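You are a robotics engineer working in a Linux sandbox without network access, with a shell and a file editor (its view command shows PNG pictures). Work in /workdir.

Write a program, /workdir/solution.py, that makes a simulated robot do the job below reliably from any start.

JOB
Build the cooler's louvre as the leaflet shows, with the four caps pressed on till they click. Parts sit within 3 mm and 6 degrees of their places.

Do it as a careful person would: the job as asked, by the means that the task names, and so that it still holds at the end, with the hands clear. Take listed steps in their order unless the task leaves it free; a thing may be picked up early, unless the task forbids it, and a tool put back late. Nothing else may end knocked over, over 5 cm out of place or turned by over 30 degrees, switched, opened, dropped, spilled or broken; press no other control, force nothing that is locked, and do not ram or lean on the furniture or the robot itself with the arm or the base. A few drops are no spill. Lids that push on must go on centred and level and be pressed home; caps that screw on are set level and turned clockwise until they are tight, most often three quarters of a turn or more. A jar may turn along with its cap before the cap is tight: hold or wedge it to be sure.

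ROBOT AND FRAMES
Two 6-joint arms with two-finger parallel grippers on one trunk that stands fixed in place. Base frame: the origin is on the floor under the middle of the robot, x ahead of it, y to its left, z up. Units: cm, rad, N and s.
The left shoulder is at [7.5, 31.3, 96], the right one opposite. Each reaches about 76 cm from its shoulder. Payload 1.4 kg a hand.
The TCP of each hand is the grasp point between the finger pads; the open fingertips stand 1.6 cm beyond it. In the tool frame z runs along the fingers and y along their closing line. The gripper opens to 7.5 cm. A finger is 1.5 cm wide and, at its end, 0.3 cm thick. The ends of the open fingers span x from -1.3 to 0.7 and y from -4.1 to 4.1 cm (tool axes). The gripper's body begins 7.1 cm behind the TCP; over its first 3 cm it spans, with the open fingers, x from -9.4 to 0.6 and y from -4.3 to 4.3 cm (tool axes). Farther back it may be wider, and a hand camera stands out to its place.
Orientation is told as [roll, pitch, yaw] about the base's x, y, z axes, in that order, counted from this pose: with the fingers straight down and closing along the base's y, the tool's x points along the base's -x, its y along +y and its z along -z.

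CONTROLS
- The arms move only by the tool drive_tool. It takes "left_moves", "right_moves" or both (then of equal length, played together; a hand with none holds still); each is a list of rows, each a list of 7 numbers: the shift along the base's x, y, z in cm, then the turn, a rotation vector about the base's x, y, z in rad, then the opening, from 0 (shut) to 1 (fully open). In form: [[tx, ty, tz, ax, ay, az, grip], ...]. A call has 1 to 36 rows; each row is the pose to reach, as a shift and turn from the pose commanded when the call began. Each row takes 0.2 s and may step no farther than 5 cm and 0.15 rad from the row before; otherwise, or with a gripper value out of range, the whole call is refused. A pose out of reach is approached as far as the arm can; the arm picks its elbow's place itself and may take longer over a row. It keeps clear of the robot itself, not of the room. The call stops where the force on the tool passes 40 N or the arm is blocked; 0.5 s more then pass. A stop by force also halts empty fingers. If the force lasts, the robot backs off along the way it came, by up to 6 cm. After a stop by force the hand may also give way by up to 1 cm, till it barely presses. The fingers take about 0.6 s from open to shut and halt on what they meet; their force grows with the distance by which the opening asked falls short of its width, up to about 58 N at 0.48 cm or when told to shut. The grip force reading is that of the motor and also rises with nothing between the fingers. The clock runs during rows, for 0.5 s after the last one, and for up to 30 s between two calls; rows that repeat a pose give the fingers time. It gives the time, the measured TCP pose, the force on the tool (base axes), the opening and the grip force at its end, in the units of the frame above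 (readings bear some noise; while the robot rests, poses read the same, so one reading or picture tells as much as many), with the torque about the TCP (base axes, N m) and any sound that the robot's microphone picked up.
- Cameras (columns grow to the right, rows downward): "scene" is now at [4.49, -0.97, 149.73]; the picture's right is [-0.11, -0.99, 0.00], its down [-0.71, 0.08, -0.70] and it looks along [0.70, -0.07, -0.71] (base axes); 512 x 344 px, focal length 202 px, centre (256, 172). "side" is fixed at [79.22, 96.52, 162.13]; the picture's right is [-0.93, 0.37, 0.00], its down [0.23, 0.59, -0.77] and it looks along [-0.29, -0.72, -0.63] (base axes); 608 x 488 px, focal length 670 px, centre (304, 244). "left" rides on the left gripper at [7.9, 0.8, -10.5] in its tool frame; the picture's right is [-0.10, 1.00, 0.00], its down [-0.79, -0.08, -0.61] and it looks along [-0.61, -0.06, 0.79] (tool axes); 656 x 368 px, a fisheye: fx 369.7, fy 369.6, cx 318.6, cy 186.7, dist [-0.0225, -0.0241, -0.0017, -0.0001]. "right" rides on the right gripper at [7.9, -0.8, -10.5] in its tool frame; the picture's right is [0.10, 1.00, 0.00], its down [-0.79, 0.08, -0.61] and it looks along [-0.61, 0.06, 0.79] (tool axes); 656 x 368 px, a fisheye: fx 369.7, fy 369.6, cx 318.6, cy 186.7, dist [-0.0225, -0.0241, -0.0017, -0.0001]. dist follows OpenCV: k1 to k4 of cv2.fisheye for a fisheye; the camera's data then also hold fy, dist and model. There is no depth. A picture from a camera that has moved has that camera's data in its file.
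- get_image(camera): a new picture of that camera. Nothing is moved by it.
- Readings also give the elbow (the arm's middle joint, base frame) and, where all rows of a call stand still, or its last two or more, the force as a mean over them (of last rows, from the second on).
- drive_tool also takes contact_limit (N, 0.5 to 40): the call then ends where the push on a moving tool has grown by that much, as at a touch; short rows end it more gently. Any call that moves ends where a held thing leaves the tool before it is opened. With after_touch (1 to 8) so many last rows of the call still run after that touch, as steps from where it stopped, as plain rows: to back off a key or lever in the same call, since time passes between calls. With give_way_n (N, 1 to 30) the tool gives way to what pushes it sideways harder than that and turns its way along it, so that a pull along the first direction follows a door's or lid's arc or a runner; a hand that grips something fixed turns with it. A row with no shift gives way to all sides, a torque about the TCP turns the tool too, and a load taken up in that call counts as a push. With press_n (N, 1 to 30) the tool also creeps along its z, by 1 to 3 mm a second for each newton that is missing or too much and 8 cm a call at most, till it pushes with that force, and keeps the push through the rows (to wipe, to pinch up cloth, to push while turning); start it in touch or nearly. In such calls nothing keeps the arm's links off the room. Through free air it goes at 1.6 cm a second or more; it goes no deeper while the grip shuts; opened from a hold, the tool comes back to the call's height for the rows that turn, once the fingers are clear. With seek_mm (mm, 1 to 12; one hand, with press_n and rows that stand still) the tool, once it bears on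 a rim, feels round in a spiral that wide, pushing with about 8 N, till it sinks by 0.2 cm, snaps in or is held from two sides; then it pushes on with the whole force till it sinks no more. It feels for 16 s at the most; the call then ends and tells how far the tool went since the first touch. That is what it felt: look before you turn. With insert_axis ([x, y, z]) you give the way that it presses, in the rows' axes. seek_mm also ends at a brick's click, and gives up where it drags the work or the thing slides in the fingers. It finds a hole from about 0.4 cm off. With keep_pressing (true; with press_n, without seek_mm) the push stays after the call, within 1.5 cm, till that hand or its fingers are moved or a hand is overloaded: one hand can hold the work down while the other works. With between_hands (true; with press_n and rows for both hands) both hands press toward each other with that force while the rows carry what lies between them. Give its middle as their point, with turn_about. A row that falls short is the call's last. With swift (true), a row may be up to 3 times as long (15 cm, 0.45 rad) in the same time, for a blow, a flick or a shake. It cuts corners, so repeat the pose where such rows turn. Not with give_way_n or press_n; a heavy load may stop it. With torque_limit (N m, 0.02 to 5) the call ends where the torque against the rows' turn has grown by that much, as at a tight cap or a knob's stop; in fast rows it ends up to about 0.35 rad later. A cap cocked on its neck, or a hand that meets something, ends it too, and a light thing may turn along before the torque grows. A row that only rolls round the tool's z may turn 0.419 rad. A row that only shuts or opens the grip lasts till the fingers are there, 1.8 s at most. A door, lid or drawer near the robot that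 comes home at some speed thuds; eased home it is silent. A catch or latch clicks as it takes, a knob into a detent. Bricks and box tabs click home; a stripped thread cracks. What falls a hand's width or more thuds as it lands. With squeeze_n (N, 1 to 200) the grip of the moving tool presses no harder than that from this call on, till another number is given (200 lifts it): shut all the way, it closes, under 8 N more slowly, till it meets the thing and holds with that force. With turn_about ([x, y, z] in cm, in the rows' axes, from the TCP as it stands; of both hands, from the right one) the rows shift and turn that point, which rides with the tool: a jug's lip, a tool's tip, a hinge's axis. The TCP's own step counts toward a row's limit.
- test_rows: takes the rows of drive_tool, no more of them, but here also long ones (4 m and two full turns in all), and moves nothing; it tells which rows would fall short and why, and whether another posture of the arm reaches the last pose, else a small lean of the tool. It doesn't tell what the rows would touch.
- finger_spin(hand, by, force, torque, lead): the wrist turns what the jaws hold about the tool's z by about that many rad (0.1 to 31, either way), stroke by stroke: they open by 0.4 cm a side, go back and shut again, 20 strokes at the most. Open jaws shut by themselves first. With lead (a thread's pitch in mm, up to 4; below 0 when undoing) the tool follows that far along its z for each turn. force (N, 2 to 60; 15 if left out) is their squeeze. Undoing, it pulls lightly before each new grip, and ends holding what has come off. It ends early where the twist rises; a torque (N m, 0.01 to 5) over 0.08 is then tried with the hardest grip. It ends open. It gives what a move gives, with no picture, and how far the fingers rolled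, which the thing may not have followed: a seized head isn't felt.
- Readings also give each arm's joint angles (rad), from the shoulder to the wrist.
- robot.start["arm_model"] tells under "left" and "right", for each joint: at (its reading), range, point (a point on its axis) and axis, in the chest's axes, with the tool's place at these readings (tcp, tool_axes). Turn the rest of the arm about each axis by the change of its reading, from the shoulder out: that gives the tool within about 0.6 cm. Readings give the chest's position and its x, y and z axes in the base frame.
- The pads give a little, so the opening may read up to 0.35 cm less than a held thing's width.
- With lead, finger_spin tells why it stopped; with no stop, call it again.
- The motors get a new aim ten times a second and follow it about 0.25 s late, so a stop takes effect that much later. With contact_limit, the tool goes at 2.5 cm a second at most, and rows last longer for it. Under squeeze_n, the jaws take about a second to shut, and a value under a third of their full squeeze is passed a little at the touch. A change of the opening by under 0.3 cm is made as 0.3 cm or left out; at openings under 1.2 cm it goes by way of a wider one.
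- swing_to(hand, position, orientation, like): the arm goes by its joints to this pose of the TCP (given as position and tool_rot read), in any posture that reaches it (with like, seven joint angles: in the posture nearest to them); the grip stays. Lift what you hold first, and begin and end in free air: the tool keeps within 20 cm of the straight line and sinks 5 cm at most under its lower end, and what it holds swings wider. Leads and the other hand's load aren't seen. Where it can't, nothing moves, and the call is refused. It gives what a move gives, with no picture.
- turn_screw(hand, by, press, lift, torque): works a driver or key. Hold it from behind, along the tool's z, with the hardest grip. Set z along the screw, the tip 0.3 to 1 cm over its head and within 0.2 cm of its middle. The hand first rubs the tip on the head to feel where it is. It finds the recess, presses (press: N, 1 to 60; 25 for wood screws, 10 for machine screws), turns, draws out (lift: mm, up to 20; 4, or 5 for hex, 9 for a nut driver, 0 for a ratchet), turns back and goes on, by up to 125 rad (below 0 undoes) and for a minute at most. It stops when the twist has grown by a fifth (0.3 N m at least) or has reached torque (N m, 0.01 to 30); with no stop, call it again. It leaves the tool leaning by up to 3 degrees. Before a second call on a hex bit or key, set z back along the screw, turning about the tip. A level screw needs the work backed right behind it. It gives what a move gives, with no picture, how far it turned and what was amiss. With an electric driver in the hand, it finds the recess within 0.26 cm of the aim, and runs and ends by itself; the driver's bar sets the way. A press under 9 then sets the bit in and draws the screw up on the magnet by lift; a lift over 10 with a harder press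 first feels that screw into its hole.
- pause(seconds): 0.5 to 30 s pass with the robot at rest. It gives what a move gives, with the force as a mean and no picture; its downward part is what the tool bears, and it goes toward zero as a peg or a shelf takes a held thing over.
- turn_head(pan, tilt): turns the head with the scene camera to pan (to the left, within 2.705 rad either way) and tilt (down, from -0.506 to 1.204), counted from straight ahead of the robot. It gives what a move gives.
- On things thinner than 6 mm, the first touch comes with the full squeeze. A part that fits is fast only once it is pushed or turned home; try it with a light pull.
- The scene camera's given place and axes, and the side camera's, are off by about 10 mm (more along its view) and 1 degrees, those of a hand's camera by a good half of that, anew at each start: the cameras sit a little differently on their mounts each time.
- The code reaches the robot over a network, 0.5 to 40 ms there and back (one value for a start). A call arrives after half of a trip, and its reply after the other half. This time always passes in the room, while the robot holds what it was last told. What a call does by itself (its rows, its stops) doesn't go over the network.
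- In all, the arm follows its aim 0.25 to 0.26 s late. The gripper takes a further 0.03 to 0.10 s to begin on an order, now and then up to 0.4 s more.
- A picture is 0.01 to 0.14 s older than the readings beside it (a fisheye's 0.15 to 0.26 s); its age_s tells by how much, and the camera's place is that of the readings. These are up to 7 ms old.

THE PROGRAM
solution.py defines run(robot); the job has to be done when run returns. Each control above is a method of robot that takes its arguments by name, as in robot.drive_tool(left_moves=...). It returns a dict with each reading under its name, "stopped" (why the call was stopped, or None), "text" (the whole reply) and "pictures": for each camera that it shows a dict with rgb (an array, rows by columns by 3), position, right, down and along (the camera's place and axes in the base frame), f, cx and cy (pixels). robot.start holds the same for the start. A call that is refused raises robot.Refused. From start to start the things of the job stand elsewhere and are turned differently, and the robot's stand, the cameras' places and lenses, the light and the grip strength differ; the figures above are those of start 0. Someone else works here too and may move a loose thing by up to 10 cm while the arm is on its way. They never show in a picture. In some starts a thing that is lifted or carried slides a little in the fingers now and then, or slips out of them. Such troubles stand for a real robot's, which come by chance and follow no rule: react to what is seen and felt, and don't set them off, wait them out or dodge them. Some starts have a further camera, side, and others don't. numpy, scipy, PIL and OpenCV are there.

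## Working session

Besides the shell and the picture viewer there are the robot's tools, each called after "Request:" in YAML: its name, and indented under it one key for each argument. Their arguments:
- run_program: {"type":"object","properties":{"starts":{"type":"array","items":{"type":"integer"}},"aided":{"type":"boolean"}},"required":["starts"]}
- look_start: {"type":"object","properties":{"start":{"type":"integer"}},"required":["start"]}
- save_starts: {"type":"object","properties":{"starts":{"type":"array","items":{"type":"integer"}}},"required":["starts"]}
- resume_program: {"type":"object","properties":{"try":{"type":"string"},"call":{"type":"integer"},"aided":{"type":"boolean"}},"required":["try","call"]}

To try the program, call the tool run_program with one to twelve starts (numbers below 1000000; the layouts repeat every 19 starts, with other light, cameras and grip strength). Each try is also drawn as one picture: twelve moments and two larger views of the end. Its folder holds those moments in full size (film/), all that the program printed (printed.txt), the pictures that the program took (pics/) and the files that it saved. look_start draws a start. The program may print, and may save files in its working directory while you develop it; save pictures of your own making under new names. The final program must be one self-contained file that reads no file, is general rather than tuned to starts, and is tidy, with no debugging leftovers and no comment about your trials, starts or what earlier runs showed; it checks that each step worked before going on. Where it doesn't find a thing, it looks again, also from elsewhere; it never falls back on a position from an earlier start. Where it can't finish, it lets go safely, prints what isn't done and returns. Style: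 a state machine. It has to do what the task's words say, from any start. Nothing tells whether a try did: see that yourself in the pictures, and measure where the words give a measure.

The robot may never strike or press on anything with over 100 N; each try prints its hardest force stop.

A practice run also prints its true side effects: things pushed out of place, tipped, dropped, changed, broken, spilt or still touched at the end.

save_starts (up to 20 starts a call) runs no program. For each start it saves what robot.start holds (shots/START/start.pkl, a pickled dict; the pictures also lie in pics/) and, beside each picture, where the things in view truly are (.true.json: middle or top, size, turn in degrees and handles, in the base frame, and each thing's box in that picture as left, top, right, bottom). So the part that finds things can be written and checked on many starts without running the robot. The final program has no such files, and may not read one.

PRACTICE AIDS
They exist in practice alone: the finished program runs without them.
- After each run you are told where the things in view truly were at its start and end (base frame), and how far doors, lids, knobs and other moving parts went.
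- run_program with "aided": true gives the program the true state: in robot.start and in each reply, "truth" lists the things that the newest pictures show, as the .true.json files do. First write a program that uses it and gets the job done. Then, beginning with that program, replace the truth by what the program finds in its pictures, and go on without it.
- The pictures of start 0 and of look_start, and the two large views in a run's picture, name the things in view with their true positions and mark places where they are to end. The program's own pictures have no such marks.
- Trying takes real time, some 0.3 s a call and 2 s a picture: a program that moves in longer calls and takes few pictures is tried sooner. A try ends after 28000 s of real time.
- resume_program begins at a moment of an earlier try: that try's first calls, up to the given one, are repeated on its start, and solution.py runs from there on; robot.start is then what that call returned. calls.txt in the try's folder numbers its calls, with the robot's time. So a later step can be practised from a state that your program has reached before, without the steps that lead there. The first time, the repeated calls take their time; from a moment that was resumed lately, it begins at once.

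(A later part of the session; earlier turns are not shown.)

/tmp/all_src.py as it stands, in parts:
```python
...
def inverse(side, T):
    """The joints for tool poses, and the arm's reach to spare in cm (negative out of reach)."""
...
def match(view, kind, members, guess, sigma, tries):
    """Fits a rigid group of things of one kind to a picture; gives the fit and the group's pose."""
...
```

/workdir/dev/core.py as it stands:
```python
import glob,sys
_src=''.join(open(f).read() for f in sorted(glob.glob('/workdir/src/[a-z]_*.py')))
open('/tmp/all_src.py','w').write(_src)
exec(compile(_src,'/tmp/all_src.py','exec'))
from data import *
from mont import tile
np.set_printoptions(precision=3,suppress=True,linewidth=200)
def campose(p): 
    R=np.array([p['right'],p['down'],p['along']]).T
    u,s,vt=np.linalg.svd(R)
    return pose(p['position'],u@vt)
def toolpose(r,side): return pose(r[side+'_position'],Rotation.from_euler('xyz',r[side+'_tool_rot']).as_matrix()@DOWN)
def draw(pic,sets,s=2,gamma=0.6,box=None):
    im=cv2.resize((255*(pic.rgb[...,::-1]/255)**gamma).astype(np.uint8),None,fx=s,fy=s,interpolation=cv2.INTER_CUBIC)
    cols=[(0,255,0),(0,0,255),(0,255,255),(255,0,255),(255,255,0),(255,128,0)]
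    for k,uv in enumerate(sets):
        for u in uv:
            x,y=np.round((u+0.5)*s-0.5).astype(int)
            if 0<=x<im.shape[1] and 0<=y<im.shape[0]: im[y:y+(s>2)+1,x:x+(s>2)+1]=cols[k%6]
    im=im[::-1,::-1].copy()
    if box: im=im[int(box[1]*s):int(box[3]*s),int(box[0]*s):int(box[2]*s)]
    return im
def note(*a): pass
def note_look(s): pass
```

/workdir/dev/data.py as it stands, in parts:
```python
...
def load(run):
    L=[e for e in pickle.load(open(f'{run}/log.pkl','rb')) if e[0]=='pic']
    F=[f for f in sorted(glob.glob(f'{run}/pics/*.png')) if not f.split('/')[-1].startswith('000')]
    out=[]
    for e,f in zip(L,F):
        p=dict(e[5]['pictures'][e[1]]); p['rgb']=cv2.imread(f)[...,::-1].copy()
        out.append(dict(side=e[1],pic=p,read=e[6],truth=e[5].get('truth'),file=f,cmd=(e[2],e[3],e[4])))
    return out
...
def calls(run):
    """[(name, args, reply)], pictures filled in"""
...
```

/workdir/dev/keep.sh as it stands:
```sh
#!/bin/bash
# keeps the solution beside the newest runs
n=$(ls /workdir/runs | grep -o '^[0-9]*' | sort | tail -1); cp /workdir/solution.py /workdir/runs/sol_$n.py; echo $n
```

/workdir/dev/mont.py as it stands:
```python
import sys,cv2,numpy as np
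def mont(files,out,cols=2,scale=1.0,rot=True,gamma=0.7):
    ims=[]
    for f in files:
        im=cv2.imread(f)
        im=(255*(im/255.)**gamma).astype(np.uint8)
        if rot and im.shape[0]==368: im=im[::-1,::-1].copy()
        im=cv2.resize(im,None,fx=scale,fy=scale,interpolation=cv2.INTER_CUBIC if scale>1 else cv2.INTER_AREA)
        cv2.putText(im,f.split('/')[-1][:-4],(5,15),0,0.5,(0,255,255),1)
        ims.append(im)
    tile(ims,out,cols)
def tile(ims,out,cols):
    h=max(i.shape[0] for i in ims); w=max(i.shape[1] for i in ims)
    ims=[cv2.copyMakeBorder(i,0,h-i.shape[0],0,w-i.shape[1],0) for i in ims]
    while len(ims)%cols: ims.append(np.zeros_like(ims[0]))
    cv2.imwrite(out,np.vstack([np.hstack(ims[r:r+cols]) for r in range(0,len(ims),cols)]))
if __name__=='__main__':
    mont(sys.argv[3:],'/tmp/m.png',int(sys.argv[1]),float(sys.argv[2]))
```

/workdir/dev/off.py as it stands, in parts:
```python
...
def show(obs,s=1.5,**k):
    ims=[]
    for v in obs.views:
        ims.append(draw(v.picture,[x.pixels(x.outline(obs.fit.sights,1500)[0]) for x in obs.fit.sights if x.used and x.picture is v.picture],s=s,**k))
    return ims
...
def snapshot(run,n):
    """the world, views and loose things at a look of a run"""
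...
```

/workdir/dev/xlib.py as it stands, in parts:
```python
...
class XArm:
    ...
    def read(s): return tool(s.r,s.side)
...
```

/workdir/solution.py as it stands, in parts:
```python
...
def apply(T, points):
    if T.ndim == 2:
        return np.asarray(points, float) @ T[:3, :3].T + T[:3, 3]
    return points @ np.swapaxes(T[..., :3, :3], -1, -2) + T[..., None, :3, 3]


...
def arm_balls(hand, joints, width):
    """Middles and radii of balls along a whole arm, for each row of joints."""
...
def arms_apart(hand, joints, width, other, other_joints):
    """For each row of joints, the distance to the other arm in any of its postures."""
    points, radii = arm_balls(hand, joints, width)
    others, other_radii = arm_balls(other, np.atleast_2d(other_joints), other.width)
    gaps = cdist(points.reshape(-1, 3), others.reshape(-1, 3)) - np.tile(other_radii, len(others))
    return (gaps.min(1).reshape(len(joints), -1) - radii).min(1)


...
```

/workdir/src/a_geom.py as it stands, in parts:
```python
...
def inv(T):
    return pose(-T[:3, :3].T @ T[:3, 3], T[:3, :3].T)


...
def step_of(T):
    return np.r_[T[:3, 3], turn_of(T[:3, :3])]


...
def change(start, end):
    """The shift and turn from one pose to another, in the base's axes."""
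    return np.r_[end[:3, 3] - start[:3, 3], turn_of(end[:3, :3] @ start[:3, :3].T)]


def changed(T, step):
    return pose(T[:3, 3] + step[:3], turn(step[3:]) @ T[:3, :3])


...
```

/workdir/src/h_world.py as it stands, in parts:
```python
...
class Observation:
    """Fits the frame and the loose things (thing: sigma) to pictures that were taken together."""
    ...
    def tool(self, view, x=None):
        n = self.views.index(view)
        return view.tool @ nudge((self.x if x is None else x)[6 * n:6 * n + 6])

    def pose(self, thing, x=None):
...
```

```bash
cd /workdir && python3 -c "
import pickle
L=pickle.load(open('runs/016_start66/log.pkl','rb'))
for n in (398,399,408,409,412): print(n,L[n][0],[k for k in L[n][1]], len(list(L[n][1].values())[0])); print(L[n][2]['text'] if n in (408,) else L[n][2]['text'][-420:]); print()
for n in (306,308,309): 
    r=L[n][2]; print(n,r['right_position'],r['right_joint angles'],r['text'][-100:], L[n][1]['right_moves'][-1])
"
```

```text
398 drive_tool ['right_moves'] 27
12]
right_tool_rot: [0.025, 0.009, -0.552]
right_wrist_force: [-0.2, 0.6, 0.4]
right_torque: [-0.04, -0.02, 0.01]
right_width: 2.6
right_grip_force: 0.0
right_joint angles: [-0.483, -0.04, 0.0, 1.822, 1.367, 1.546, 0.068]
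right_elbow: [6.8, -30.4, 122.41]
right joints allow a turn about the tool's z of: [2.094, -2.269]
chest position: [0.0, -0.01, 95.99]
chest axes: [[1.0, 0.0, 0.0], [0.0, 1.0, 0.0], [0.0, 0.0, 1.0]]

399 drive_tool ['left_moves'] 14
12]
right_tool_rot: [0.025, 0.009, -0.552]
right_wrist_force: [-0.6, -0.4, -0.1]
right_torque: [0.03, 0.02, -0.02]
right_width: 2.6
right_grip_force: 0.1
right_joint angles: [-0.483, -0.04, 0.0, 1.822, 1.367, 1.546, 0.068]
right_elbow: [6.8, -30.4, 122.41]
left joints allow a turn about the tool's z of: [2.618, -1.396]
chest position: [0.0, -0.01, 95.99]
chest axes: [[1.0, 0.0, 0.0], [0.0, 1.0, 0.0], [0.0, 0.0, 1.0]]

408 drive_tool ['right_moves'] 36
time_s: 897.7
left_position: [41.67, 7.2, 78.59]
left_tool_rot: [-0.044, -0.559, 0.019]
left_wrist_force: [1.1, 0.5, -1.1]
left_torque: [-0.03, 0.03, -0.01]
left_width: 1.5
left_grip_force: 26.6
left_joint angles: [0.627, 0.545, 0.0, 2.007, 0.103, 1.859, 0.562]
left_elbow: [18.7, 20.8, 118.6]
right_position: [55.72, 2.01, 91.0]
right_tool_rot: [-1.051, -0.087, 2.512]
right_wrist_force: [-1.2, -1.5, 0.0]
right_torque: [0.02, 0.01, 0.0]
right_width: 7.46
right_grip_force: 0.0
right_joint angles: [0.532, 0.613, 0.0, 1.789, -0.264, 1.175, -1.71]
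right_elbow: [20.79, -21.3, 117.62]
right hand out of reach, approached as far as the arm can: row 30 (row 30: the arm would meet the other arm; short by 0.8 cm and 0.035 rad)
right joints allow a turn about the tool's z of: [0.524, -0.175]
chest position: [0.0, -0.01, 95.99]
chest axes: [[1.0, 0.0, 0.0], [0.0, 1.0, 0.0], [0.0, 0.0, 1.0]]

409 drive_tool ['left_moves'] 17

right_tool_rot: [-1.051, -0.087, 2.512]
right_wrist_force: [-0.3, -0.8, -0.7]
right_torque: [0.01, -0.01, -0.04]
right_width: 7.46
right_grip_force: 0.0
right_joint angles: [0.531, 0.613, 0.0, 1.789, -0.264, 1.175, -1.71]
right_elbow: [20.79, -21.3, 117.62]
left joints allow a turn about the tool's z of: [0.0, -1.396]
chest position: [0.0, -0.01, 95.99]
chest axes: [[1.0, 0.0, 0.0], [0.0, 1.0, 0.0], [0.0, 0.0, 1.0]]

412 drive_tool ['left_moves'] 20
0.99]
right_tool_rot: [-1.051, -0.087, 2.512]
right_wrist_force: [-0.5, -0.9, 0.4]
right_torque: [0.0, 0.01, 0.0]
right_width: 7.46
right_grip_force: 0.1
right_joint angles: [0.531, 0.613, 0.0, 1.789, -0.264, 1.175, -1.71]
right_elbow: [20.79, -21.3, 117.62]
left joints allow a turn about the tool's z of: [0.0, -1.396]
chest position: [0.0, -0.01, 95.99]
chest axes: [[1.0, 0.0, 0.0], [0.0, 1.0, 0.0], [0.0, 0.0, 1.0]]

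306 [50.59, -27.7, 77.74] [-0.089, 0.597, 0.0, 2.126, -0.086, 0.941, -1.726] 
chest position: [0.0, -0.01, 95.99]
chest axes: [[1.0, 0.0, 0.0], [0.0, 1.0, 0.0], [0.0, 0.0, 1.0]] [0.05553853646108564, -0.01910731722720982, 0.04506164971023452, 0.000513841730955018, -0.0022949644533923276, -0.0007116378750628023, 0.3733333333333333]
308 [51.44, -27.61, 76.53] [-0.089, 0.654, 0.0, 2.124, -0.18, 0.932, -1.731] 
chest position: [0.0, -0.01, 95.99]
chest axes: [[1.0, 0.0, 0.0], [0.0, 1.0, 0.0], [0.0, 0.0, 1.0]] [-8.391283827791085e-07, 0.002484331419601915, -2.023323333777583, 0.0016009041391512816, -0.0002550955541849223, -0.0015206128154317687, 0.3733333333333333]
309 [51.04, -27.67, 76.12] [-0.089, 0.66, 0.0, 2.124, -0.168, 0.937, -1.728] 
chest position: [0.0, -0.01, 95.99]
chest axes: [[1.0, 0.0, 0.0], [0.0, 1.0, 0.0], [0.0, 0.0, 1.0]] [0.0, 0.0, 0.0, 0.0, 0.0, 0.0, 0.0]
```

```bash
cd /workdir && sed -n 278,300p runs/016_start66/notes.txt | cut -c1-170; python3 -c "
import cv2,numpy as np
ims=[cv2.imread(f'runs/016_start66/look{n:04d}.jpg') for n in (300,307)]
cv2.imwrite('/tmp/m.png',np.vstack([im[100:736] for im in ims]))"
```

```text
[311] STATE choose
[311] MOVE keeper strip right 5.52 lean -35 tilt 16.27 [ 55.49 -26.05] [62.22  7.89] True
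[311] STATE take
[313]   look r:F0.64/227 L0.52/740 t0.92/527 c1.00 x [-0.05  0.42 -0.14 -0.61 -2.32 -0.03]
[313] take right keeper strip [ 2.96 -0.08 -2.37 -0.02 -0.01  0.06]
[314] home 1 [0.03 0.   0.02]
[315]   look r:F0.48/32 L0.22/86 t0.88/528 c1.00 x [ 0.31  0.01 -0.13  0.02  0.07 -0.08]
[315] take right keeper strip [-0.11  0.34 -0.06  0.04 -0.    0.02]
[316] home 1 [0.03 0.01 0.02]
[317]   look r:F0.64/87 L0.40/598 t0.87/522 c1.00 x [-0.34 -0.28  0.09  0.81 -0.26  0.11]
[317] take right keeper strip [-0.02  0.44 -0.13 -0.02 -0.   -0.01]
[318] home 1 [0.06 0.01 0.04]
[319]   look r:F0.00/0 L0.00/0 t0.87/503 c1.00 x [-0.02 -0.   -0.01 -0.03 -0.01 -0.  ]
[319] take right keeper strip [-0.03 -0.04 -0.06  0.    0.    0.  ]
[320] down [-0.37 -0.05 -0.46  0.    0.02  0.  ] [-0.3  0.3  0.8]
[321] shut 1.63 26.40 [-0.32 -0.02 -0.16  0.01  0.02 -0.  ]
[322] STATE carry
[326]   look r:F0.00/0 L0.00/0 t0.83/415 l:F0.73/700 L0.81/1239 t0.92/316 c1.00 x [ 0.18 -0.27  0.04  0.21  0.03  0.11 -0.07 -0.17 -0.23]
[326] STATE set_in
[331] home 5 [0.05 0.02 0.09]
[333]   look r:F0.00/0 L0.00/0 t0.79/414 l:F0.71/700 L0.82/1234 t0.94/302 c1.00 x [-0.    0.01  0.02  0.01 -0.02  0.   -0.   -0.01 -0.01]
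[333] line keeper strip [ 0.02 -0.02 -0.02  0.01 -0.   -0.  ] [1.1 0.  0.2]
[341] home 8 [0.02 0.05 0.08]
```

View /tmp/m.png

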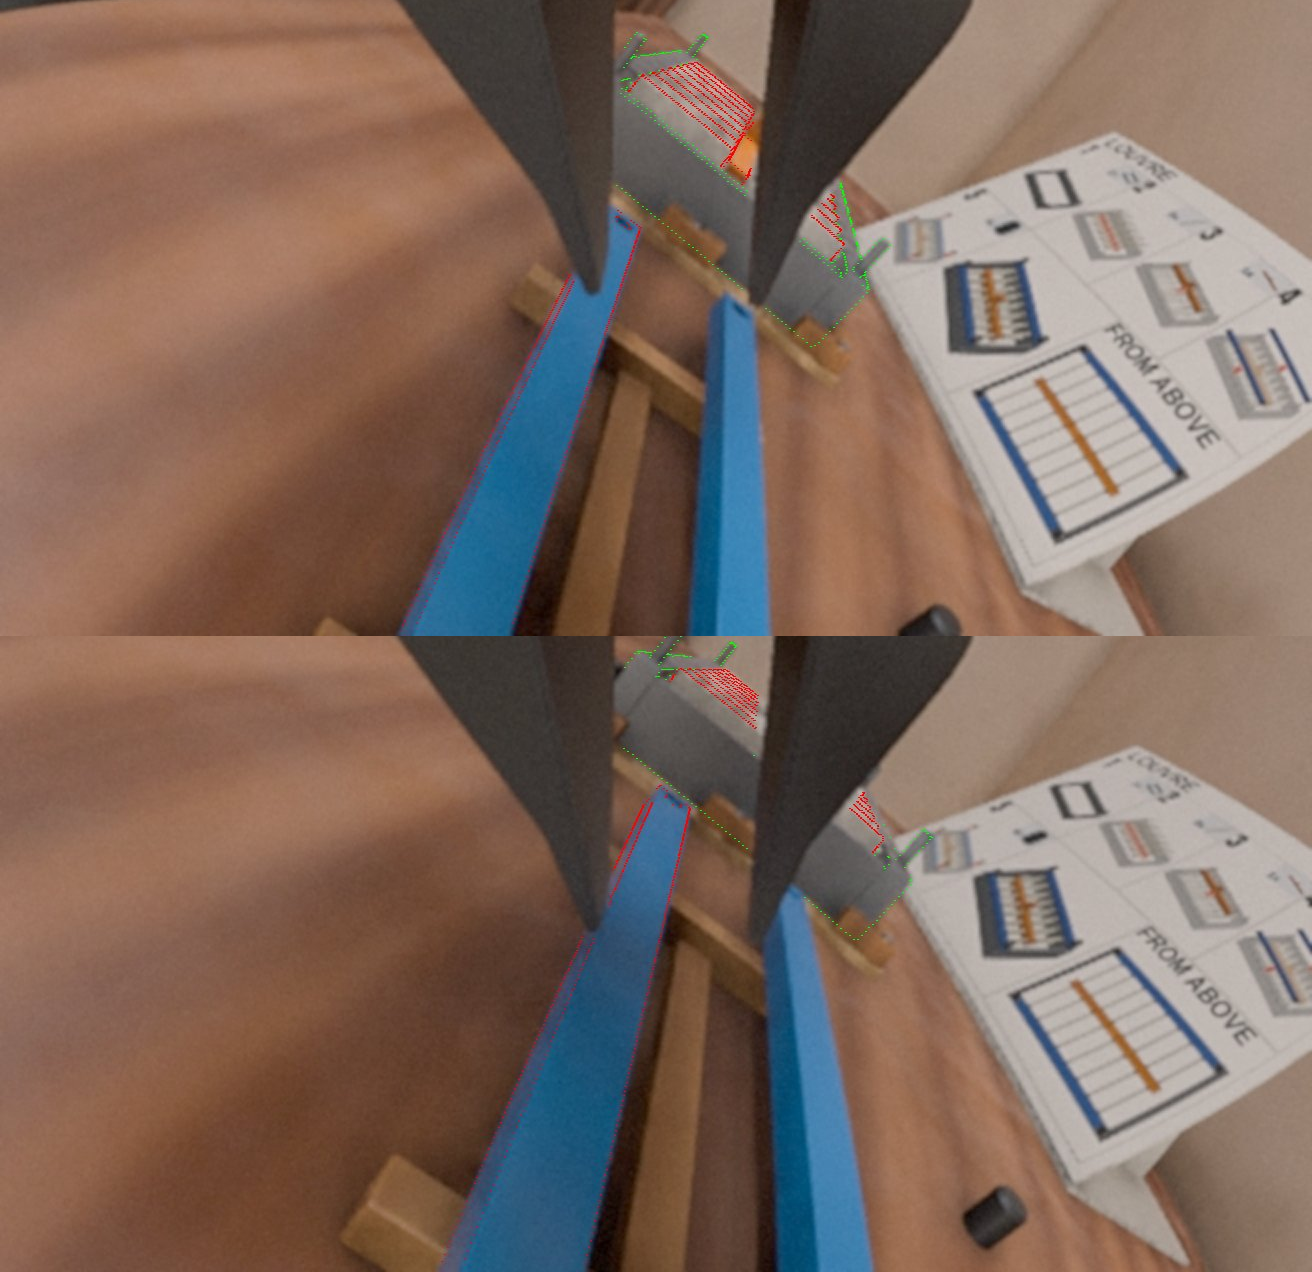

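```bash
cd /workdir/dev && cat t15.py; cat > t25.py <<'E'
"""joint lags"""
from core import *
run=sys.argv[1]; side=sys.argv[2]; a,b=int(sys.argv[3]),int(sys.argv[4])
L=pickle.load(open(f'/workdir/runs/{run}/log.pkl','rb')); aim=toolpose(L[0][2],side)
for n,(name,kw,r) in enumerate(L):
    if name=='drive_tool' and side+'_moves' in kw:
        aim=changed(aim,np.array(kw[side+'_moves'][-1][:6])); rd=toolpose(r,side)
        if a<=n<=b: print(n,inverse(side,aim)[0],'lag',inverse(side,aim)[0]-inverse(side,rd)[0],change(rd,aim)[:3],r[side+'_wrist_force'],r[side+'_torque'])
        if r['stopped'] or 'out of reach' in r['text']: aim=rd
E
python3 t25.py 016_start66 right 301 322; python3 zoom.py 016_start66 307; grep -h " down " ../runs/016_start*/notes.txt | awk '{gsub(/[][]/," "); if (($3>0.25||$3<-0.25||$4>.25||$4<-.25||$5>.3||$5<-.3)) print}'
```

```text
from core import *
L=pickle.load(open(f'../runs/{sys.argv[1]}/log.pkl','rb')); side=sys.argv[2]
aim=toolpose(L[0][2],side)
np.set_printoptions(precision=1,suppress=True,linewidth=200,sign=' ')
for n,(name,kw,r) in enumerate(L):
    if name=='drive_tool' and side+'_moves' in kw:
        rows=[changed(aim,np.array(m[:6])) for m in kw[side+'_moves']]; aim=rows[-1]; read=toolpose(r,side)
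        if int(sys.argv[3])<=n<=int(sys.argv[4]):
            qa,qr=inverse(side,aim)[0],inverse(side,read)[0]
            print(n,len(rows),'aim',np.round(aim[:3,3],2).tolist(),'d(mm)',10*change(aim,read)[:3],'dq(mrad)',1000*(qr-qa),'q',np.round(qa,2).tolist())
        if r['stopped'] or 'out of reach' in r['text']:
            aim=read
            if int(sys.argv[3])<=n<=int(sys.argv[4]): print('   ',[l for l in r['text'].split('\n') if 'reach' in l])
301 [-0.082  0.605  1.892  0.137  0.624  1.719] lag [ 0.003  0.009 -0.004  0.006 -0.006  0.004] [-0.12   0.038 -0.37 ] [0.4, 0.2, 1.1] [-0.01, -0.02, 0.03]
302 [-0.082  0.606  1.89   0.143  0.624  1.72 ] lag [ 0.003  0.01  -0.    -0.001 -0.006 -0.   ] [-0.141  0.039 -0.419] [-0.1, -0.3, -0.4] [0.01, 0.0, 0.02]
304 [-0.087  0.606  1.889  0.147  0.624  1.724] lag [ 0.003  0.006  0.003 -0.001 -0.005  0.005] [-0.189  0.076 -0.332] [-0.1, -0.3, -0.2] [0.03, 0.02, -0.01]
305 [-0.088  0.605  1.891  0.147  0.624  1.726] lag [ 0.002  0.007  0.    -0.006 -0.004  0.001] [-0.018  0.024 -0.254] [0.0, 0.3, 0.7] [0.04, 0.03, -0.03]
306 [-0.088  0.605  1.891  0.145  0.625  1.725] lag [ 0.002  0.008  0.005 -0.009 -0.005 -0.002] [-0.162  0.005 -0.379] [-0.4, -1.1, 0.6] [-0.01, 0.02, 0.01]
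308 [-0.088  0.671  1.894  0.074  0.626  1.723] lag [ 0.001  0.016  0.009  0.016 -0.012 -0.008] [-1.012 -0.083 -1.193] [-0.8, -0.4, 0.2] [-0.04, -0.06, 0.03]
309 [-0.088  0.671  1.894  0.074  0.626  1.723] lag [ 0.001  0.012  0.007  0.004 -0.008 -0.003] [-0.612 -0.023 -0.783] [-0.3, 0.5, 1.0] [0.02, -0.05, 0.04]
310 [-0.088  0.671  1.894  0.074  0.626  1.723] lag [ 0.     0.009  0.004  0.003 -0.007  0.001] [-0.402 -0.053 -0.563] [0.1, -0.9, 0.6] [0.01, -0.01, -0.01]
311 [-0.088  0.544  1.884  0.21   0.626  1.723] lag [ 0.    -0.008 -0.001  0.002 -0.006  0.002] [ 0.177 -0.102  0.346] [0.2, -0.3, -0.1] [-0.05, -0.01, 0.02]
312 [-0.081  0.505  1.907  0.191  0.45   1.7  ] lag [ 0.005  0.007  0.    -0.001 -0.009  0.003] [-0.091  0.075 -0.325] [-1.3, 0.0, 0.7] [0.02, 0.05, 0.01]
314 [-0.091  0.654  1.764  0.208  0.469  1.771] lag [ 0.003  0.005  0.004 -0.005 -0.006  0.001] [-0.134  0.053 -0.305] [-0.4, -0.2, 0.7] [0.02, 0.02, 0.04]
316 [-0.101  0.659  1.768  0.198  0.517  1.777] lag [ 0.002  0.008 -0.    -0.001 -0.003  0.003] [-0.084  0.04  -0.33 ] [-0.6, 0.7, 0.5] [0.04, 0.01, -0.03]
318 [-0.08   0.658  1.779  0.176  0.484  1.761] lag [ 0.003  0.007  0.001  0.001 -0.006  0.002] [-0.161  0.06  -0.365] [-0.1, 0.1, 0.7] [0.04, -0.01, -0.03]
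320 [-0.083  0.72   1.781  0.112  0.488  1.764] lag [-0.001  0.014  0.002  0.008  0.002  0.006] [-0.507  0.04  -0.794] [-0.3, 0.3, 0.8] [0.01, 0.04, 0.01]
321 [-0.083  0.72   1.781  0.112  0.488  1.764] lag [ 0.     0.006  0.002  0.012  0.001 -0.002] [-0.457  0.06  -0.494] [1.1, 1.1, 1.1] [0.07, -0.04, -0.03]
322 [-0.08   0.604  1.77   0.226  0.482  1.768] lag [ 0.001 -0.009  0.003 -0.013  0.001  0.003] [0.339 0.023 0.528] [-0.5, 0.0, 0.0] [-0.02, -0.02, 0.02]
307 [33.564 -0.905  0.586  0.002  0.005 -3.02 ]
 345  down  -0.31  0.09 -0.12  0.01  0.01 -0.     -0.5  0.   1.3 
 308  down  -0.87 -0.2  -0.87 -0.    0.04 -0.01   -0.8 -0.4  0.2 
 320  down  -0.37 -0.05 -0.46  0.    0.02  0.     -0.3  0.3  0.8 
 573  down   0.18  0.12  0.34  0.01 -0.01  0.     -0.3  0.4  0.3 
 622  down   0.36 -0.08  0.15  0.   -0.01 -0.     -1.1 -0.2  0.1 
 353  down   0.11 -0.05  0.36  0.   -0.01 -0.     -0.1  0.1  0.1 
```

```bash
cd /workdir/dev && cat > t26.py <<'E'
from off import *
run,n=sys.argv[1],int(sys.argv[2])
W,V,loose=snapshot(run,n); t=list(loose)[0]
ims=[]
for sg in (loose[t],loose[t]*[1,1,8,1,1,1],loose[t]*[1,1,8,8,4,1]):
    seen=Observation(W,V,{t:sg}); print(seen.seen(t),seen.seen(W.frame),seen.x.reshape(-1,6),step_of(inv(seen.tool(V[0]))@seen.pose(t))[:3])
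    ims+=show(seen,s=3,box=(200,120,420,368))
cv2.imwrite('/tmp/m.png',np.hstack(ims))
E
python3 t26.py 016_start66 307
```

```text
(np.float64(0.7173700332641602), np.int64(460)) (np.float64(0.7040459513664246), np.int64(217)) [[ 0.014  0.044 -0.085  0.     0.002 -0.   ]
 [-0.035  0.044  0.017 -0.001  0.001 -0.001]] [1.206 1.536 3.065]
(np.float64(0.7339529395103455), np.int64(459)) (np.float64(0.7016001343727112), np.int64(216)) [[-0.011  0.015 -0.078 -0.001  0.002 -0.   ]
 [-0.072  0.03   0.047 -0.001  0.001  0.   ]] [1.253 1.534 3.028]
(np.float64(0.8042048215866089), np.int64(458)) (np.float64(0.6902803778648376), np.int64(216)) [[ 0.014  0.035 -0.105  0.001  0.002 -0.001]
 [-0.097  0.047  0.086 -0.03   0.004 -0.002]] [1.227 1.511 3.003]
```

View /tmp/m.png

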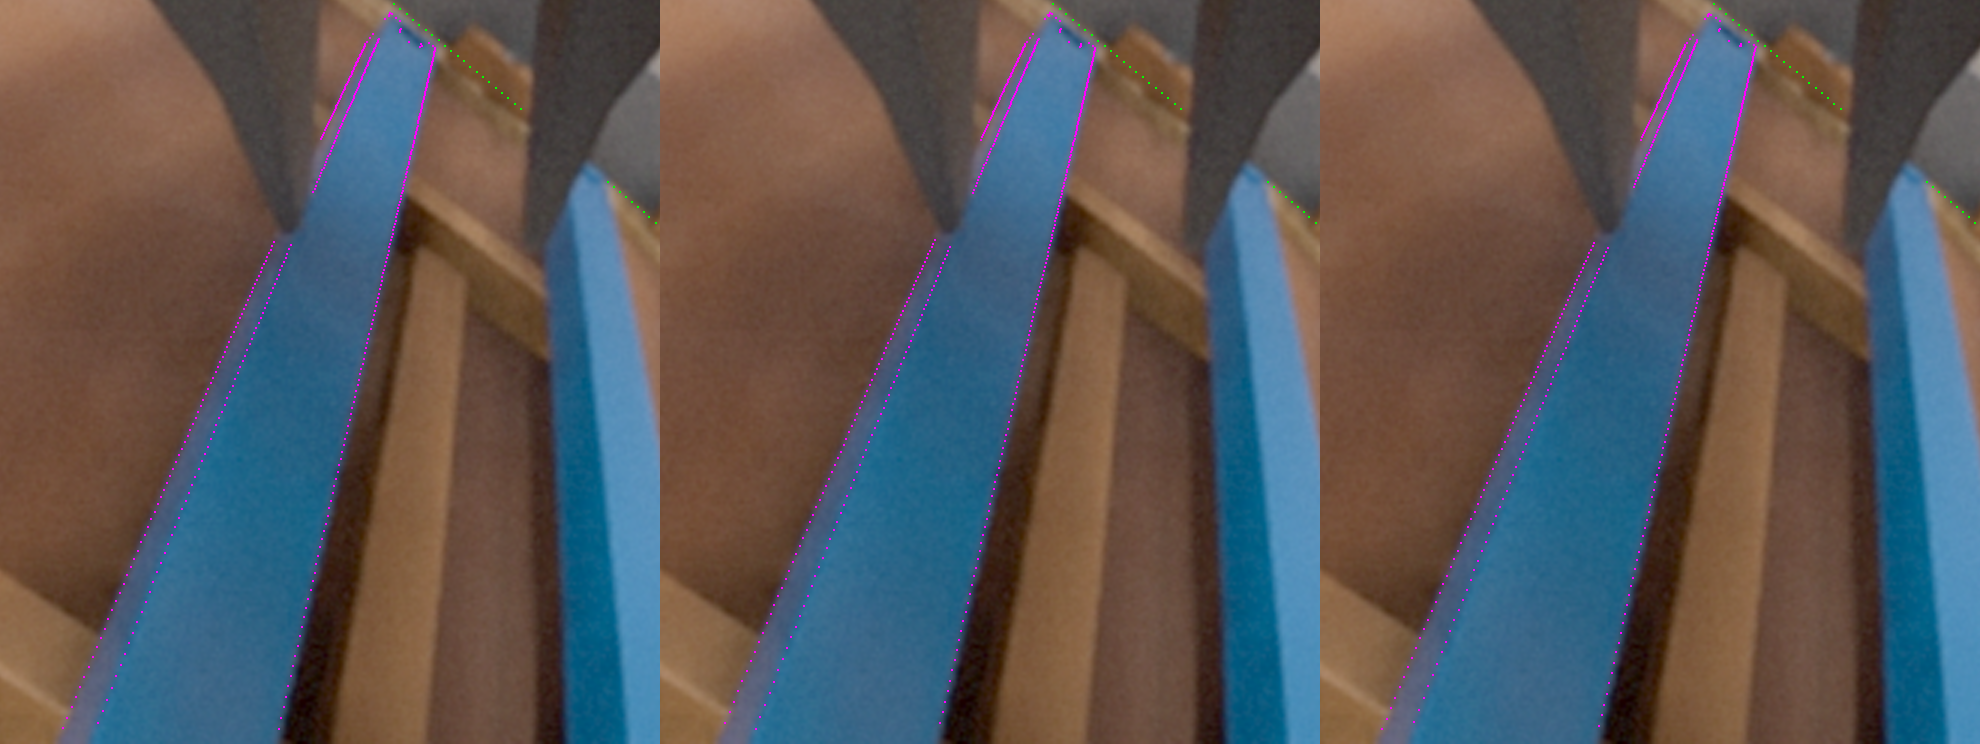

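```bash
cd /workdir && cat > dev/brief.py <<'E'
"""one line per run: per move  kind hand tries"""
import sys,re,glob
for d in sorted(sum((glob.glob(f'/workdir/runs/{a}*') for a in sys.argv[1:]),[])):
    try: N=open(d+'/notes.txt').read().split('\n')
    except Exception: print(d[-12:],'no notes'); continue
    out=''; last=''
    for l in N:
        m=re.match(r'\[(\d+)\] +(.*)',l)
        if not m: continue
        n,t=m.groups()
        if t.startswith('MOVE'):
            w=t.split(); lean=w[w.index('lean')+1]
            out+=' '+w[1][0]+('R' if ' right ' in t else 'L')+('' if lean=='0' else lean)+('' if t.endswith('True') else '>')
        elif t.startswith('HELD UP'): out+='^'
        elif t.startswith('IN '): out+='.'
        elif t.startswith('press'): last=t.split()[1]
        elif t.startswith('NO CLICK'): out+='?'
        elif t.startswith('STATE release') and last: out+=last; last=''
        elif t.startswith('TROUBLE'): out+=f'!{n}'
        elif t.startswith('NOT SHOWN'): out+=f'~{n}'
        elif t.startswith('STOP'): out+='S' if not out.endswith('SSS') else ''
        elif t.startswith('route short'): out+='r'
    print(d.split('/')[-1],'L%d'%(int(d.split('start')[1])%19),out,'|',n)
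E
python3 dev/brief.py 016; grep -h "LEFT" runs/016_start*/notes.txt | grep -v vane | cut -d' ' -f3- | sort | cut -c1-60 | paste - - | head -30
```

```text
/016_start50 no notes
016_start57 L0  cR-10>. vL. vL. vL^. vL. vL. vL. vL^. vL. lR. kR-35. kR-35. cL^^^^^^^^^^20 cLS.20 cR.20 cR.25 | 664
016_start60 L3  vL!23 vL!65 vL!108 vL!149 vL. vRS. vL. vRS. vL. vRS. vL. vR. | 403
016_start65 L8  vL. vL. vL. vL. vL. vL. vL. vL.!220 vL. lR. kR-35. kR-35. cLrS.^15 cR.15 cR.20 cR.20 | 533
016_start66 L9  vL.!49 vR. vL. vL. vL. vL. vL. vL. vL. lR. kR-35!311 kR-35. kR. cLSSS.SSS.SSS.SSS.SSS.SSS.SSS.SSS.SSS.SSS.!831 | 832
016_start71 L14  vL. vL. vL. vL. vL. vL. vL. vL. lL. kR-35. kR. cLS.^^^^^^^^.20 cR.20 cR.15 cR.30 | 684
016_start72 L15  vL.. vL. vL. vL^^. vL. vL. vL. vL. lR. kR-35. kR. cL.20 cR^.20 cR.20 cR.20 | 511
016_start73 L16  vL. vL. vL. vL^. vL^. vL. vL. vL. lR. kR-35. kR. cL.25 cR.25 cR.20 cR^^.30S | 583
cap [ 0.01  0.    0.1  -0.02  0.   -0.  ]	cap [ 0.01  0.03  0.02 -0.    0.01  0.  ]
cap [ 0.02  0.05  0.09  0.    0.01 -0.  ]	cap [ 0.02 -0.    0.08 -0.02  0.02  0.  ]
cap [ 0.02 -0.06  0.06 -0.   -0.01  0.  ]	cap [ 0.03  0.04  0.09 -0.01  0.02  0.  ]
cap [ 0.03 -0.    0.05 -0.01  0.03 -0.  ]	cap [ 0.03 -0.    0.07  0.01  0.01  0.  ]
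cap [ 0.04 -0.01  0.06 -0.01  0.01 -0.  ]	cap [ 0.16 -0.01 -0.   -0.    0.03  0.  ]
cap [-0.    0.04  0.07 -0.    0.01 -0.  ]	cap [-0.02  0.03  0.1   0.    0.02  0.  ]
cap [-0.03  0.    0.11 -0.01  0.02  0.  ]	cap [-0.03  0.01  0.11 -0.01 -0.02  0.  ]
cap [-0.04  0.01  0.06  0.    0.01 -0.  ]	cap [-0.04  0.01  0.08 -0.    0.02  0.  ]
cap [-0.04  0.01  0.13  0.02  0.   -0.  ]	cap [-0.04  0.06  0.04 -0.01  0.03 -0.  ]
cap [-0.05  0.02  0.13 -0.    0.02 -0.  ]	cap [-0.14  0.   -0.11 -0.    0.01  0.  ]
cap [-0.18 -0.02  0.07 -0.01 -0.01 -0.  ]	keeper strip [ 0.01  0.08  0.11 -0.03 -0.    0.  ]
keeper strip [ 0.06 -0.01  0.   -0.01 -0.   -0.  ]	keeper strip [ 0.07  0.04  0.05 -0.03 -0.01  0.  ]
keeper strip [ 0.07 -0.02 -0.01 -0.02  0.    0.  ]	keeper strip [ 0.07 -0.03  0.05 -0.02 -0.    0.  ]
keeper strip [ 0.09 -0.03  0.01 -0.02 -0.    0.  ]	keeper strip [ 0.1  -0.01  0.05  0.01 -0.    0.  ]
keeper strip [ 0.1  -0.04  0.05 -0.02 -0.    0.01]	keeper strip [ 0.11 -0.02  0.03 -0.01  0.   -0.  ]
keeper strip [ 0.11 -0.05  0.03 -0.01  0.    0.  ]	keeper strip [-0.02 -0.04  0.01  0.    0.01 -0.  ]
keeper strip [-0.03 -0.08  0.05 -0.03 -0.    0.  ]	link bar [-0.   -0.06 -0.09  0.01  0.    0.  ]
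link bar [-0.01  0.   -0.11  0.    0.    0.  ]	link bar [-0.01 -0.02 -0.1   0.    0.   -0.  ]
link bar [-0.03  0.   -0.1   0.01 -0.    0.  ]	link bar [-0.03  0.02 -0.1   0.01  0.    0.  ]
link bar [-0.04 -0.02 -0.11 -0.    0.    0.  ]	
```

```bash
cd /workdir && dev/keep.sh; cat > /tmp/mem.py <<'E'
import sys,resource,time
sys.path.insert(0,'/workdir/dev')
from data import calls
L=calls('/workdir/runs/016_start72')[:60]
print('base',resource.getrusage(0).ru_maxrss//1024)
class R:
    class Refused(Exception): pass
    start=L[0][2]; n=0
    def __getattr__(s,name):
        def f(**kw):
            R.n+=1; print(R.n,resource.getrusage(0).ru_maxrss//1024,round(time.process_time()),end=' | ') if R.n in(1,10,18,19,20,30,59) else 0; return L[R.n][2]
        return f
import os; os.makedirs('/tmp/mm',exist_ok=True); os.chdir('/tmp/mm')
g={}; f='/workdir/solution.py'; exec(compile(open(f).read(),f,'exec'),g); g['run'](R())
E
python3 /tmp/mem.py | cut -c1-300 | head -3; cd dev; cat > /tmp/t.py <<'E'
from off import *
W,V,loose=snapshot('016_start66',411); l,r=W.hands
print(arms_apart(l,l.joints[None],l.width,r,r.joints))
p,a=arm_balls(l,l.joints[None],l.width); q,b=arm_balls(r,r.joints[None],r.width)
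d=cdist(p[0],q[0])-a[:,None]-b; i,j=np.unravel_index(d.argmin(),d.shape); print(i,j,apply(inv(l.T),p[0,i]),apply(inv(r.T),q[0,j]))
E
PYTHONPATH=. python3 /tmp/t.py
```

```text
016
base 194
1 194 2 | 10 194 2 | 18 194 2 | 19 574 22 | 20 574 22 | 30 575 24 | 59 575 33 | ^^
  File "/workdir/solution.py", line 758, in viewTraceback (most recent call last):
  File "/tmp/t.py", line 1, in <module>
    from off import *
  File "/workdir/dev/off.py", line 2, in <module>
    from core import *
  File "/workdir/dev/core.py", line 4, in <module>
    exec(compile(_src,'/tmp/all_src.py','exec'))
    ~~~~^^^^^^^^^^^^^^^^^^^^^^^^^^^^^^^^^^^^^^^^
  File "/tmp/all_src.py", line 3, in <module>
    import cv2
ModuleNotFoundError: No module named 'cv2'
```

```bash
cd /workdir/dev && cp /tmp/t.py tt.py && python3 tt.py; cd ..; python3 - <<'E'
import pickle,glob
for d in sorted(glob.glob('runs/016*/log.pkl')):
    L=pickle.load(open(d,'rb')); k=0
    for n,(name,kw,r) in enumerate(L):
        if r.get('stopped') or 'out of reach' in r.get('text',''):
            k+=1
            if k<4: print(d[9:16],n,list(kw),len(list(kw.values())[0]),r['stopped'],[l[45:] for l in r['text'].split('\n') if 'reach' in l])
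E
awk '/MOVE cap left/{f=1} f' runs/016_start57/notes.txt | grep -v "home\|STATE" | cut -c1-190 | head -48
```

```text
[1.749]
16 65 [-8.6 -3.5 -9.4] [-9.3  4.2 -7.2]
start57 566 ['right_moves'] 23 None [' the arm can: row 14 (row 14: the arm would meet the other arm; short by 0.6 cm and 0.017 rad)']
start60 224 ['left_moves'] 25 stopped in row 16 (left hand): the arm was blocked (arm near the other arm); the commanded pose is now the measured one ['the arm can: row 16 (row 16: the arm would meet the other arm; short by 0.7 cm and 0.017 rad)']
start60 275 ['left_moves'] 25 None ['the arm can: row 17 (row 17: the arm would meet the other arm; short by 1.8 cm and 0.052 rad)']
start60 327 ['left_moves'] 25 None ['the arm can: row 18 (row 18: the arm would meet the other arm; short by 1.3 cm and 0.035 rad)']
start65 385 ['right_moves'] 22 stopped in row 9 (left hand): the arm was blocked (arm near the other arm); the commanded pose is now the measured one [' the arm can: row 9 (row 9: the arm would meet the other arm; short by 0.3 cm and 0.0 rad)']
start66 408 ['right_moves'] 36 None [' the arm can: row 30 (row 30: the arm would meet the other arm; short by 0.8 cm and 0.035 rad)']
start66 409 ['left_moves'] 17 None ['the arm can: row 1 (row 1: the arm would meet the other arm; short by 1.3 cm and 0.0 rad)']
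start66 412 ['left_moves'] 20 None ['the arm can: row 1 (row 1: the arm would meet the other arm; short by 1.4 cm and 0.0 rad)']
start71 397 ['right_moves'] 32 None [' the arm can: row 31 (row 31: the arm would meet the other arm; short by 0.5 cm and 0.017 rad)']
start73 578 ['right_moves'] 2 None [" the arm can: row 1 (row 1: the arm can't take that pose from this posture; short by 0.0 cm and 0.052 rad)"]
[373] MOVE cap left 1.47 lean 0 tilt 40.00 [ 46.6  -14.26] [65.14 10.09] True
[376]   look l:F0.75/355 L0.61/1487 t0.74/101 c0.97 x [ 0.15 -0.15  0.06  0.02 -0.14  0.02]
[376] take left cap [ 0.12  0.17 -2.53 -0.    0.01  0.  ]
[379]   look l:F0.72/254 L0.63/996 t0.66/101 c1.00 x [-0.09  0.02 -0.04 -0.05  0.02  0.05]
[379] take left cap [-0.15  0.01 -0.21  0.01 -0.01  0.  ]
[381]   look l:F0.70/255 L0.72/883 t0.68/99 c1.00 x [ 0.03  0.   -0.01 -0.04  0.01  0.02]
[381] take left cap [ 0.    0.02 -0.02 -0.   -0.    0.  ]
[382] down [-0.01  0.07  0.02  0.01 -0.   -0.  ] [-0.7 -1.2 -0.1]
[383] shut 1.47 27.90 [-0.17  0.05  0.11  0.01 -0.   -0.  ]
[389]   look l:F0.76/68 L0.91/874 t0.56/60 r:F0.74/386 L0.71/1411 t0.00/0 c0.97 x [-0.05  0.03 -0.11 -0.06  0.28 -0.11  0.04 -0.05  0.05]
[395]   look l:F0.64/107 L0.88/998 t0.44/60 r:F0.75/386 L0.72/1411 t0.00/0 c0.98 x [ 0.02  0.07 -0.03  0.06  0.03  0.03 -0.02  0.01  0.07]
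[397]   look l:F0.66/105 L0.86/999 t0.71/62 r:F0.75/386 L0.71/1410 t0.00/0 c0.95 x [ 0.01  0.07 -0.05  0.08  0.07  0.07 -0.12  0.05  0.09]
[397] line cap [-0.18  0.1   0.03 -0.   -0.08  0.  ] [ 0.2  0.2 -0.1]
[401]   look l:F0.70/103 L0.87/1004 t0.79/60 r:F0.73/385 L0.71/1408 t0.00/0 c0.97 x [ 0.02 -0.01 -0.01  0.03  0.04  0.02  0.1  -0.02 -0.05]
[401] line cap [ 0.07 -0.04 -0.17 -0.    0.    0.  ] [-0.3  1.   0.3]
[402] lower 0.00 [ 0.3  -0.05  0.72 -0.   -0.01  0.  ] [ 1.2 -0.5  1.7]
[404]   look l:F0.66/104 L0.85/974 t0.79/61 r:F0.74/386 L0.70/1407 t0.00/0 c1.00 x [-0.02 -0.02 -0.02  0.07  0.04 -0.05 -0.07  0.02  0.03]
[404] HELD UP [ 0.23 -0.05  1.37 -0.   -0.    0.  ] [ 1.2 -0.5  1.7]
[414]   look l:F0.64/107 L0.86/1020 t0.72/60 r:F0.76/386 L0.71/1408 t0.00/0 c0.99 x [ 0.   -0.    0.01  0.02 -0.   -0.    0.06 -0.01 -0.02]
[414] line cap [ 0.   -0.11 -0.08 -0.    0.01  0.  ] [0.2 1.  0. ]
[418]   look l:F0.64/107 L0.86/1009 t0.68/60 r:F0.74/386 L0.71/1409 t0.00/0 c0.96 x [ 0.07 -0.03  0.02 -0.01 -0.01 -0.01 -0.01  0.01  0.  ]
[418] line cap [-0.07 -0.01  0.03  0.   -0.    0.  ] [ 2.6 -0.7  0. ]
[424]   look l:F0.63/111 L0.88/997 t0.66/60 r:F0.76/386 L0.72/1411 t0.00/0 c0.98 x [-0.05  0.04 -0.   -0.03 -0.    0.04 -0.07  0.01  0.03]
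[424] line cap [-0.03  0.07  0.06 -0.    0.01 -0.  ] [-0.7 -0.1 -0.2]
[425] lower 0.01 [ 0.33  0.03  0.69 -0.   -0.01 -0.  ] [-1.7  0.4  1.9]
[427]   look l:F0.68/103 L0.88/961 t0.60/60 r:F0.74/385 L0.71/1409 t0.00/0 c1.00 x [-0.03  0.02 -0.02 -0.02 -0.01  0.02  0.1  -0.02 -0.05]
[427] HELD UP [ 0.44  0.02  1.27 -0.   -0.01 -0.  ] [-1.7  0.4  1.9]
[434]   look l:F0.63/109 L0.87/1000 t0.65/62 r:F0.74/386 L0.71/1410 t0.00/0 c0.97 x [ 0.01 -0.02 -0.01  0.08 -0.01 -0.06  0.1  -0.03 -0.03]
[434] line cap [ 0.13 -0.03  0.09  0.01 -0.   -0.  ] [ 0.3 -0.4  0.3]
[440]   look l:F0.61/109 L0.86/1044 t0.72/60 r:F0.72/386 L0.71/1410 t0.00/0 c0.96 x [ 0.03  0.01  0.05  0.01  0.02  0.   -0.08  0.03  0.02]
[440] line cap [-0.04  0.04 -0.06 -0.    0.01 -0.  ] [-0.8 -0.4 -0.2]
[441] lower 0.00 [-0.13  0.05  0.44 -0.    0.01 -0.  ] [-0.4  0.5  0.6]
[443]   look l:F0.65/105 L0.89/1040 t0.77/58 r:F0.74/385 L0.72/1409 t0.00/0 c0.96 x [-0.01 -0.02 -0.03 -0.03 -0.    0.06  0.01 -0.01 -0.01]
[443] HELD UP [-0.12  0.03  1.07 -0.01  0.01 -0.  ] [-0.4  0.5  0.6]
[446]   look l:F0.61/109 L0.87/992 t0.61/60 r:F0.74/386 L0.71/1409 t0.00/0 c0.92 x [ 0.02  0.    0.02  0.01 -0.01 -0.04 -0.02  0.01  0.01]
[446] line cap [-0.01 -0.02  0.04 -0.    0.   -0.  ] [ 0.3 -0.7  0.2]
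[447] lower 0.00 [ 0.06 -0.04  0.62 -0.    0.   -0.  ] [-0.2  0.1  3.8]
[449]   look l:F0.65/102 L0.88/1013 t0.75/58 r:F0.75/386 L0.71/1409 t0.00/0 c0.98 x [ 0.    0.02 -0.02  0.    0.02  0.01 -0.02 -0.   -0.  ]
[449] HELD UP [ 0.04 -0.    1.23 -0.01  0.   -0.  ] [-0.2  0.1  3.8]
[453]   look l:F0.65/108 L0.85/1011 t0.67/61 r:F0.74/385 L0.72/1409 t0.00/0 c0.95 x [ 0.04 -0.02 -0.   -0.01 -0.    0.03  0.1  -0.02 -0.03]
[453] line cap [ 0.05 -0.05  0.04  0.01  0.01  0.01] [ 1.5 -1.4  0.7]
[456]   look l:F0.66/113 L0.84/1009 t0.70/58 r:F0.74/385 L0.70/1409 t0.00/0 c0.99 x [-0.04 -0.01 -0.02 -0.02 -0.02 -0.03 -0.14  0.02  0.05]
[456] line cap [-0.13 -0.02  0.17 -0.    0.    0.  ] [-0.6  0.1 -0.2]
[461]   look l:F0.63/105 L0.89/1011 t0.67/61 r:F0.74/387 L0.70/1409 t0.00/0 c0.99 x [-0.01  0.01  0.03  0.02  0.01 -0.02  0.13 -0.03 -0.05]
[461] line cap [ 0.16 -0.03 -0.14  0.01 -0.01  0.  ] [ 0.2  0.3 -0.1]
[464]   look l:F0.64/113 L0.89/1027 t0.73/62 r:F0.75/386 L0.70/1409 t0.00/0 c0.95 x [-0.02  0.06 -0.02 -0.01  0.    0.02 -0.04  0.02  0.02]
[464] line cap [-0.05  0.07  0.13 -0.    0.    0.  ] [-0.4  0.1  0.8]
[465] lower 0.08 [-0.04  0.06  0.47 -0.    0.    0.  ] [0.  0.  1.6]
```

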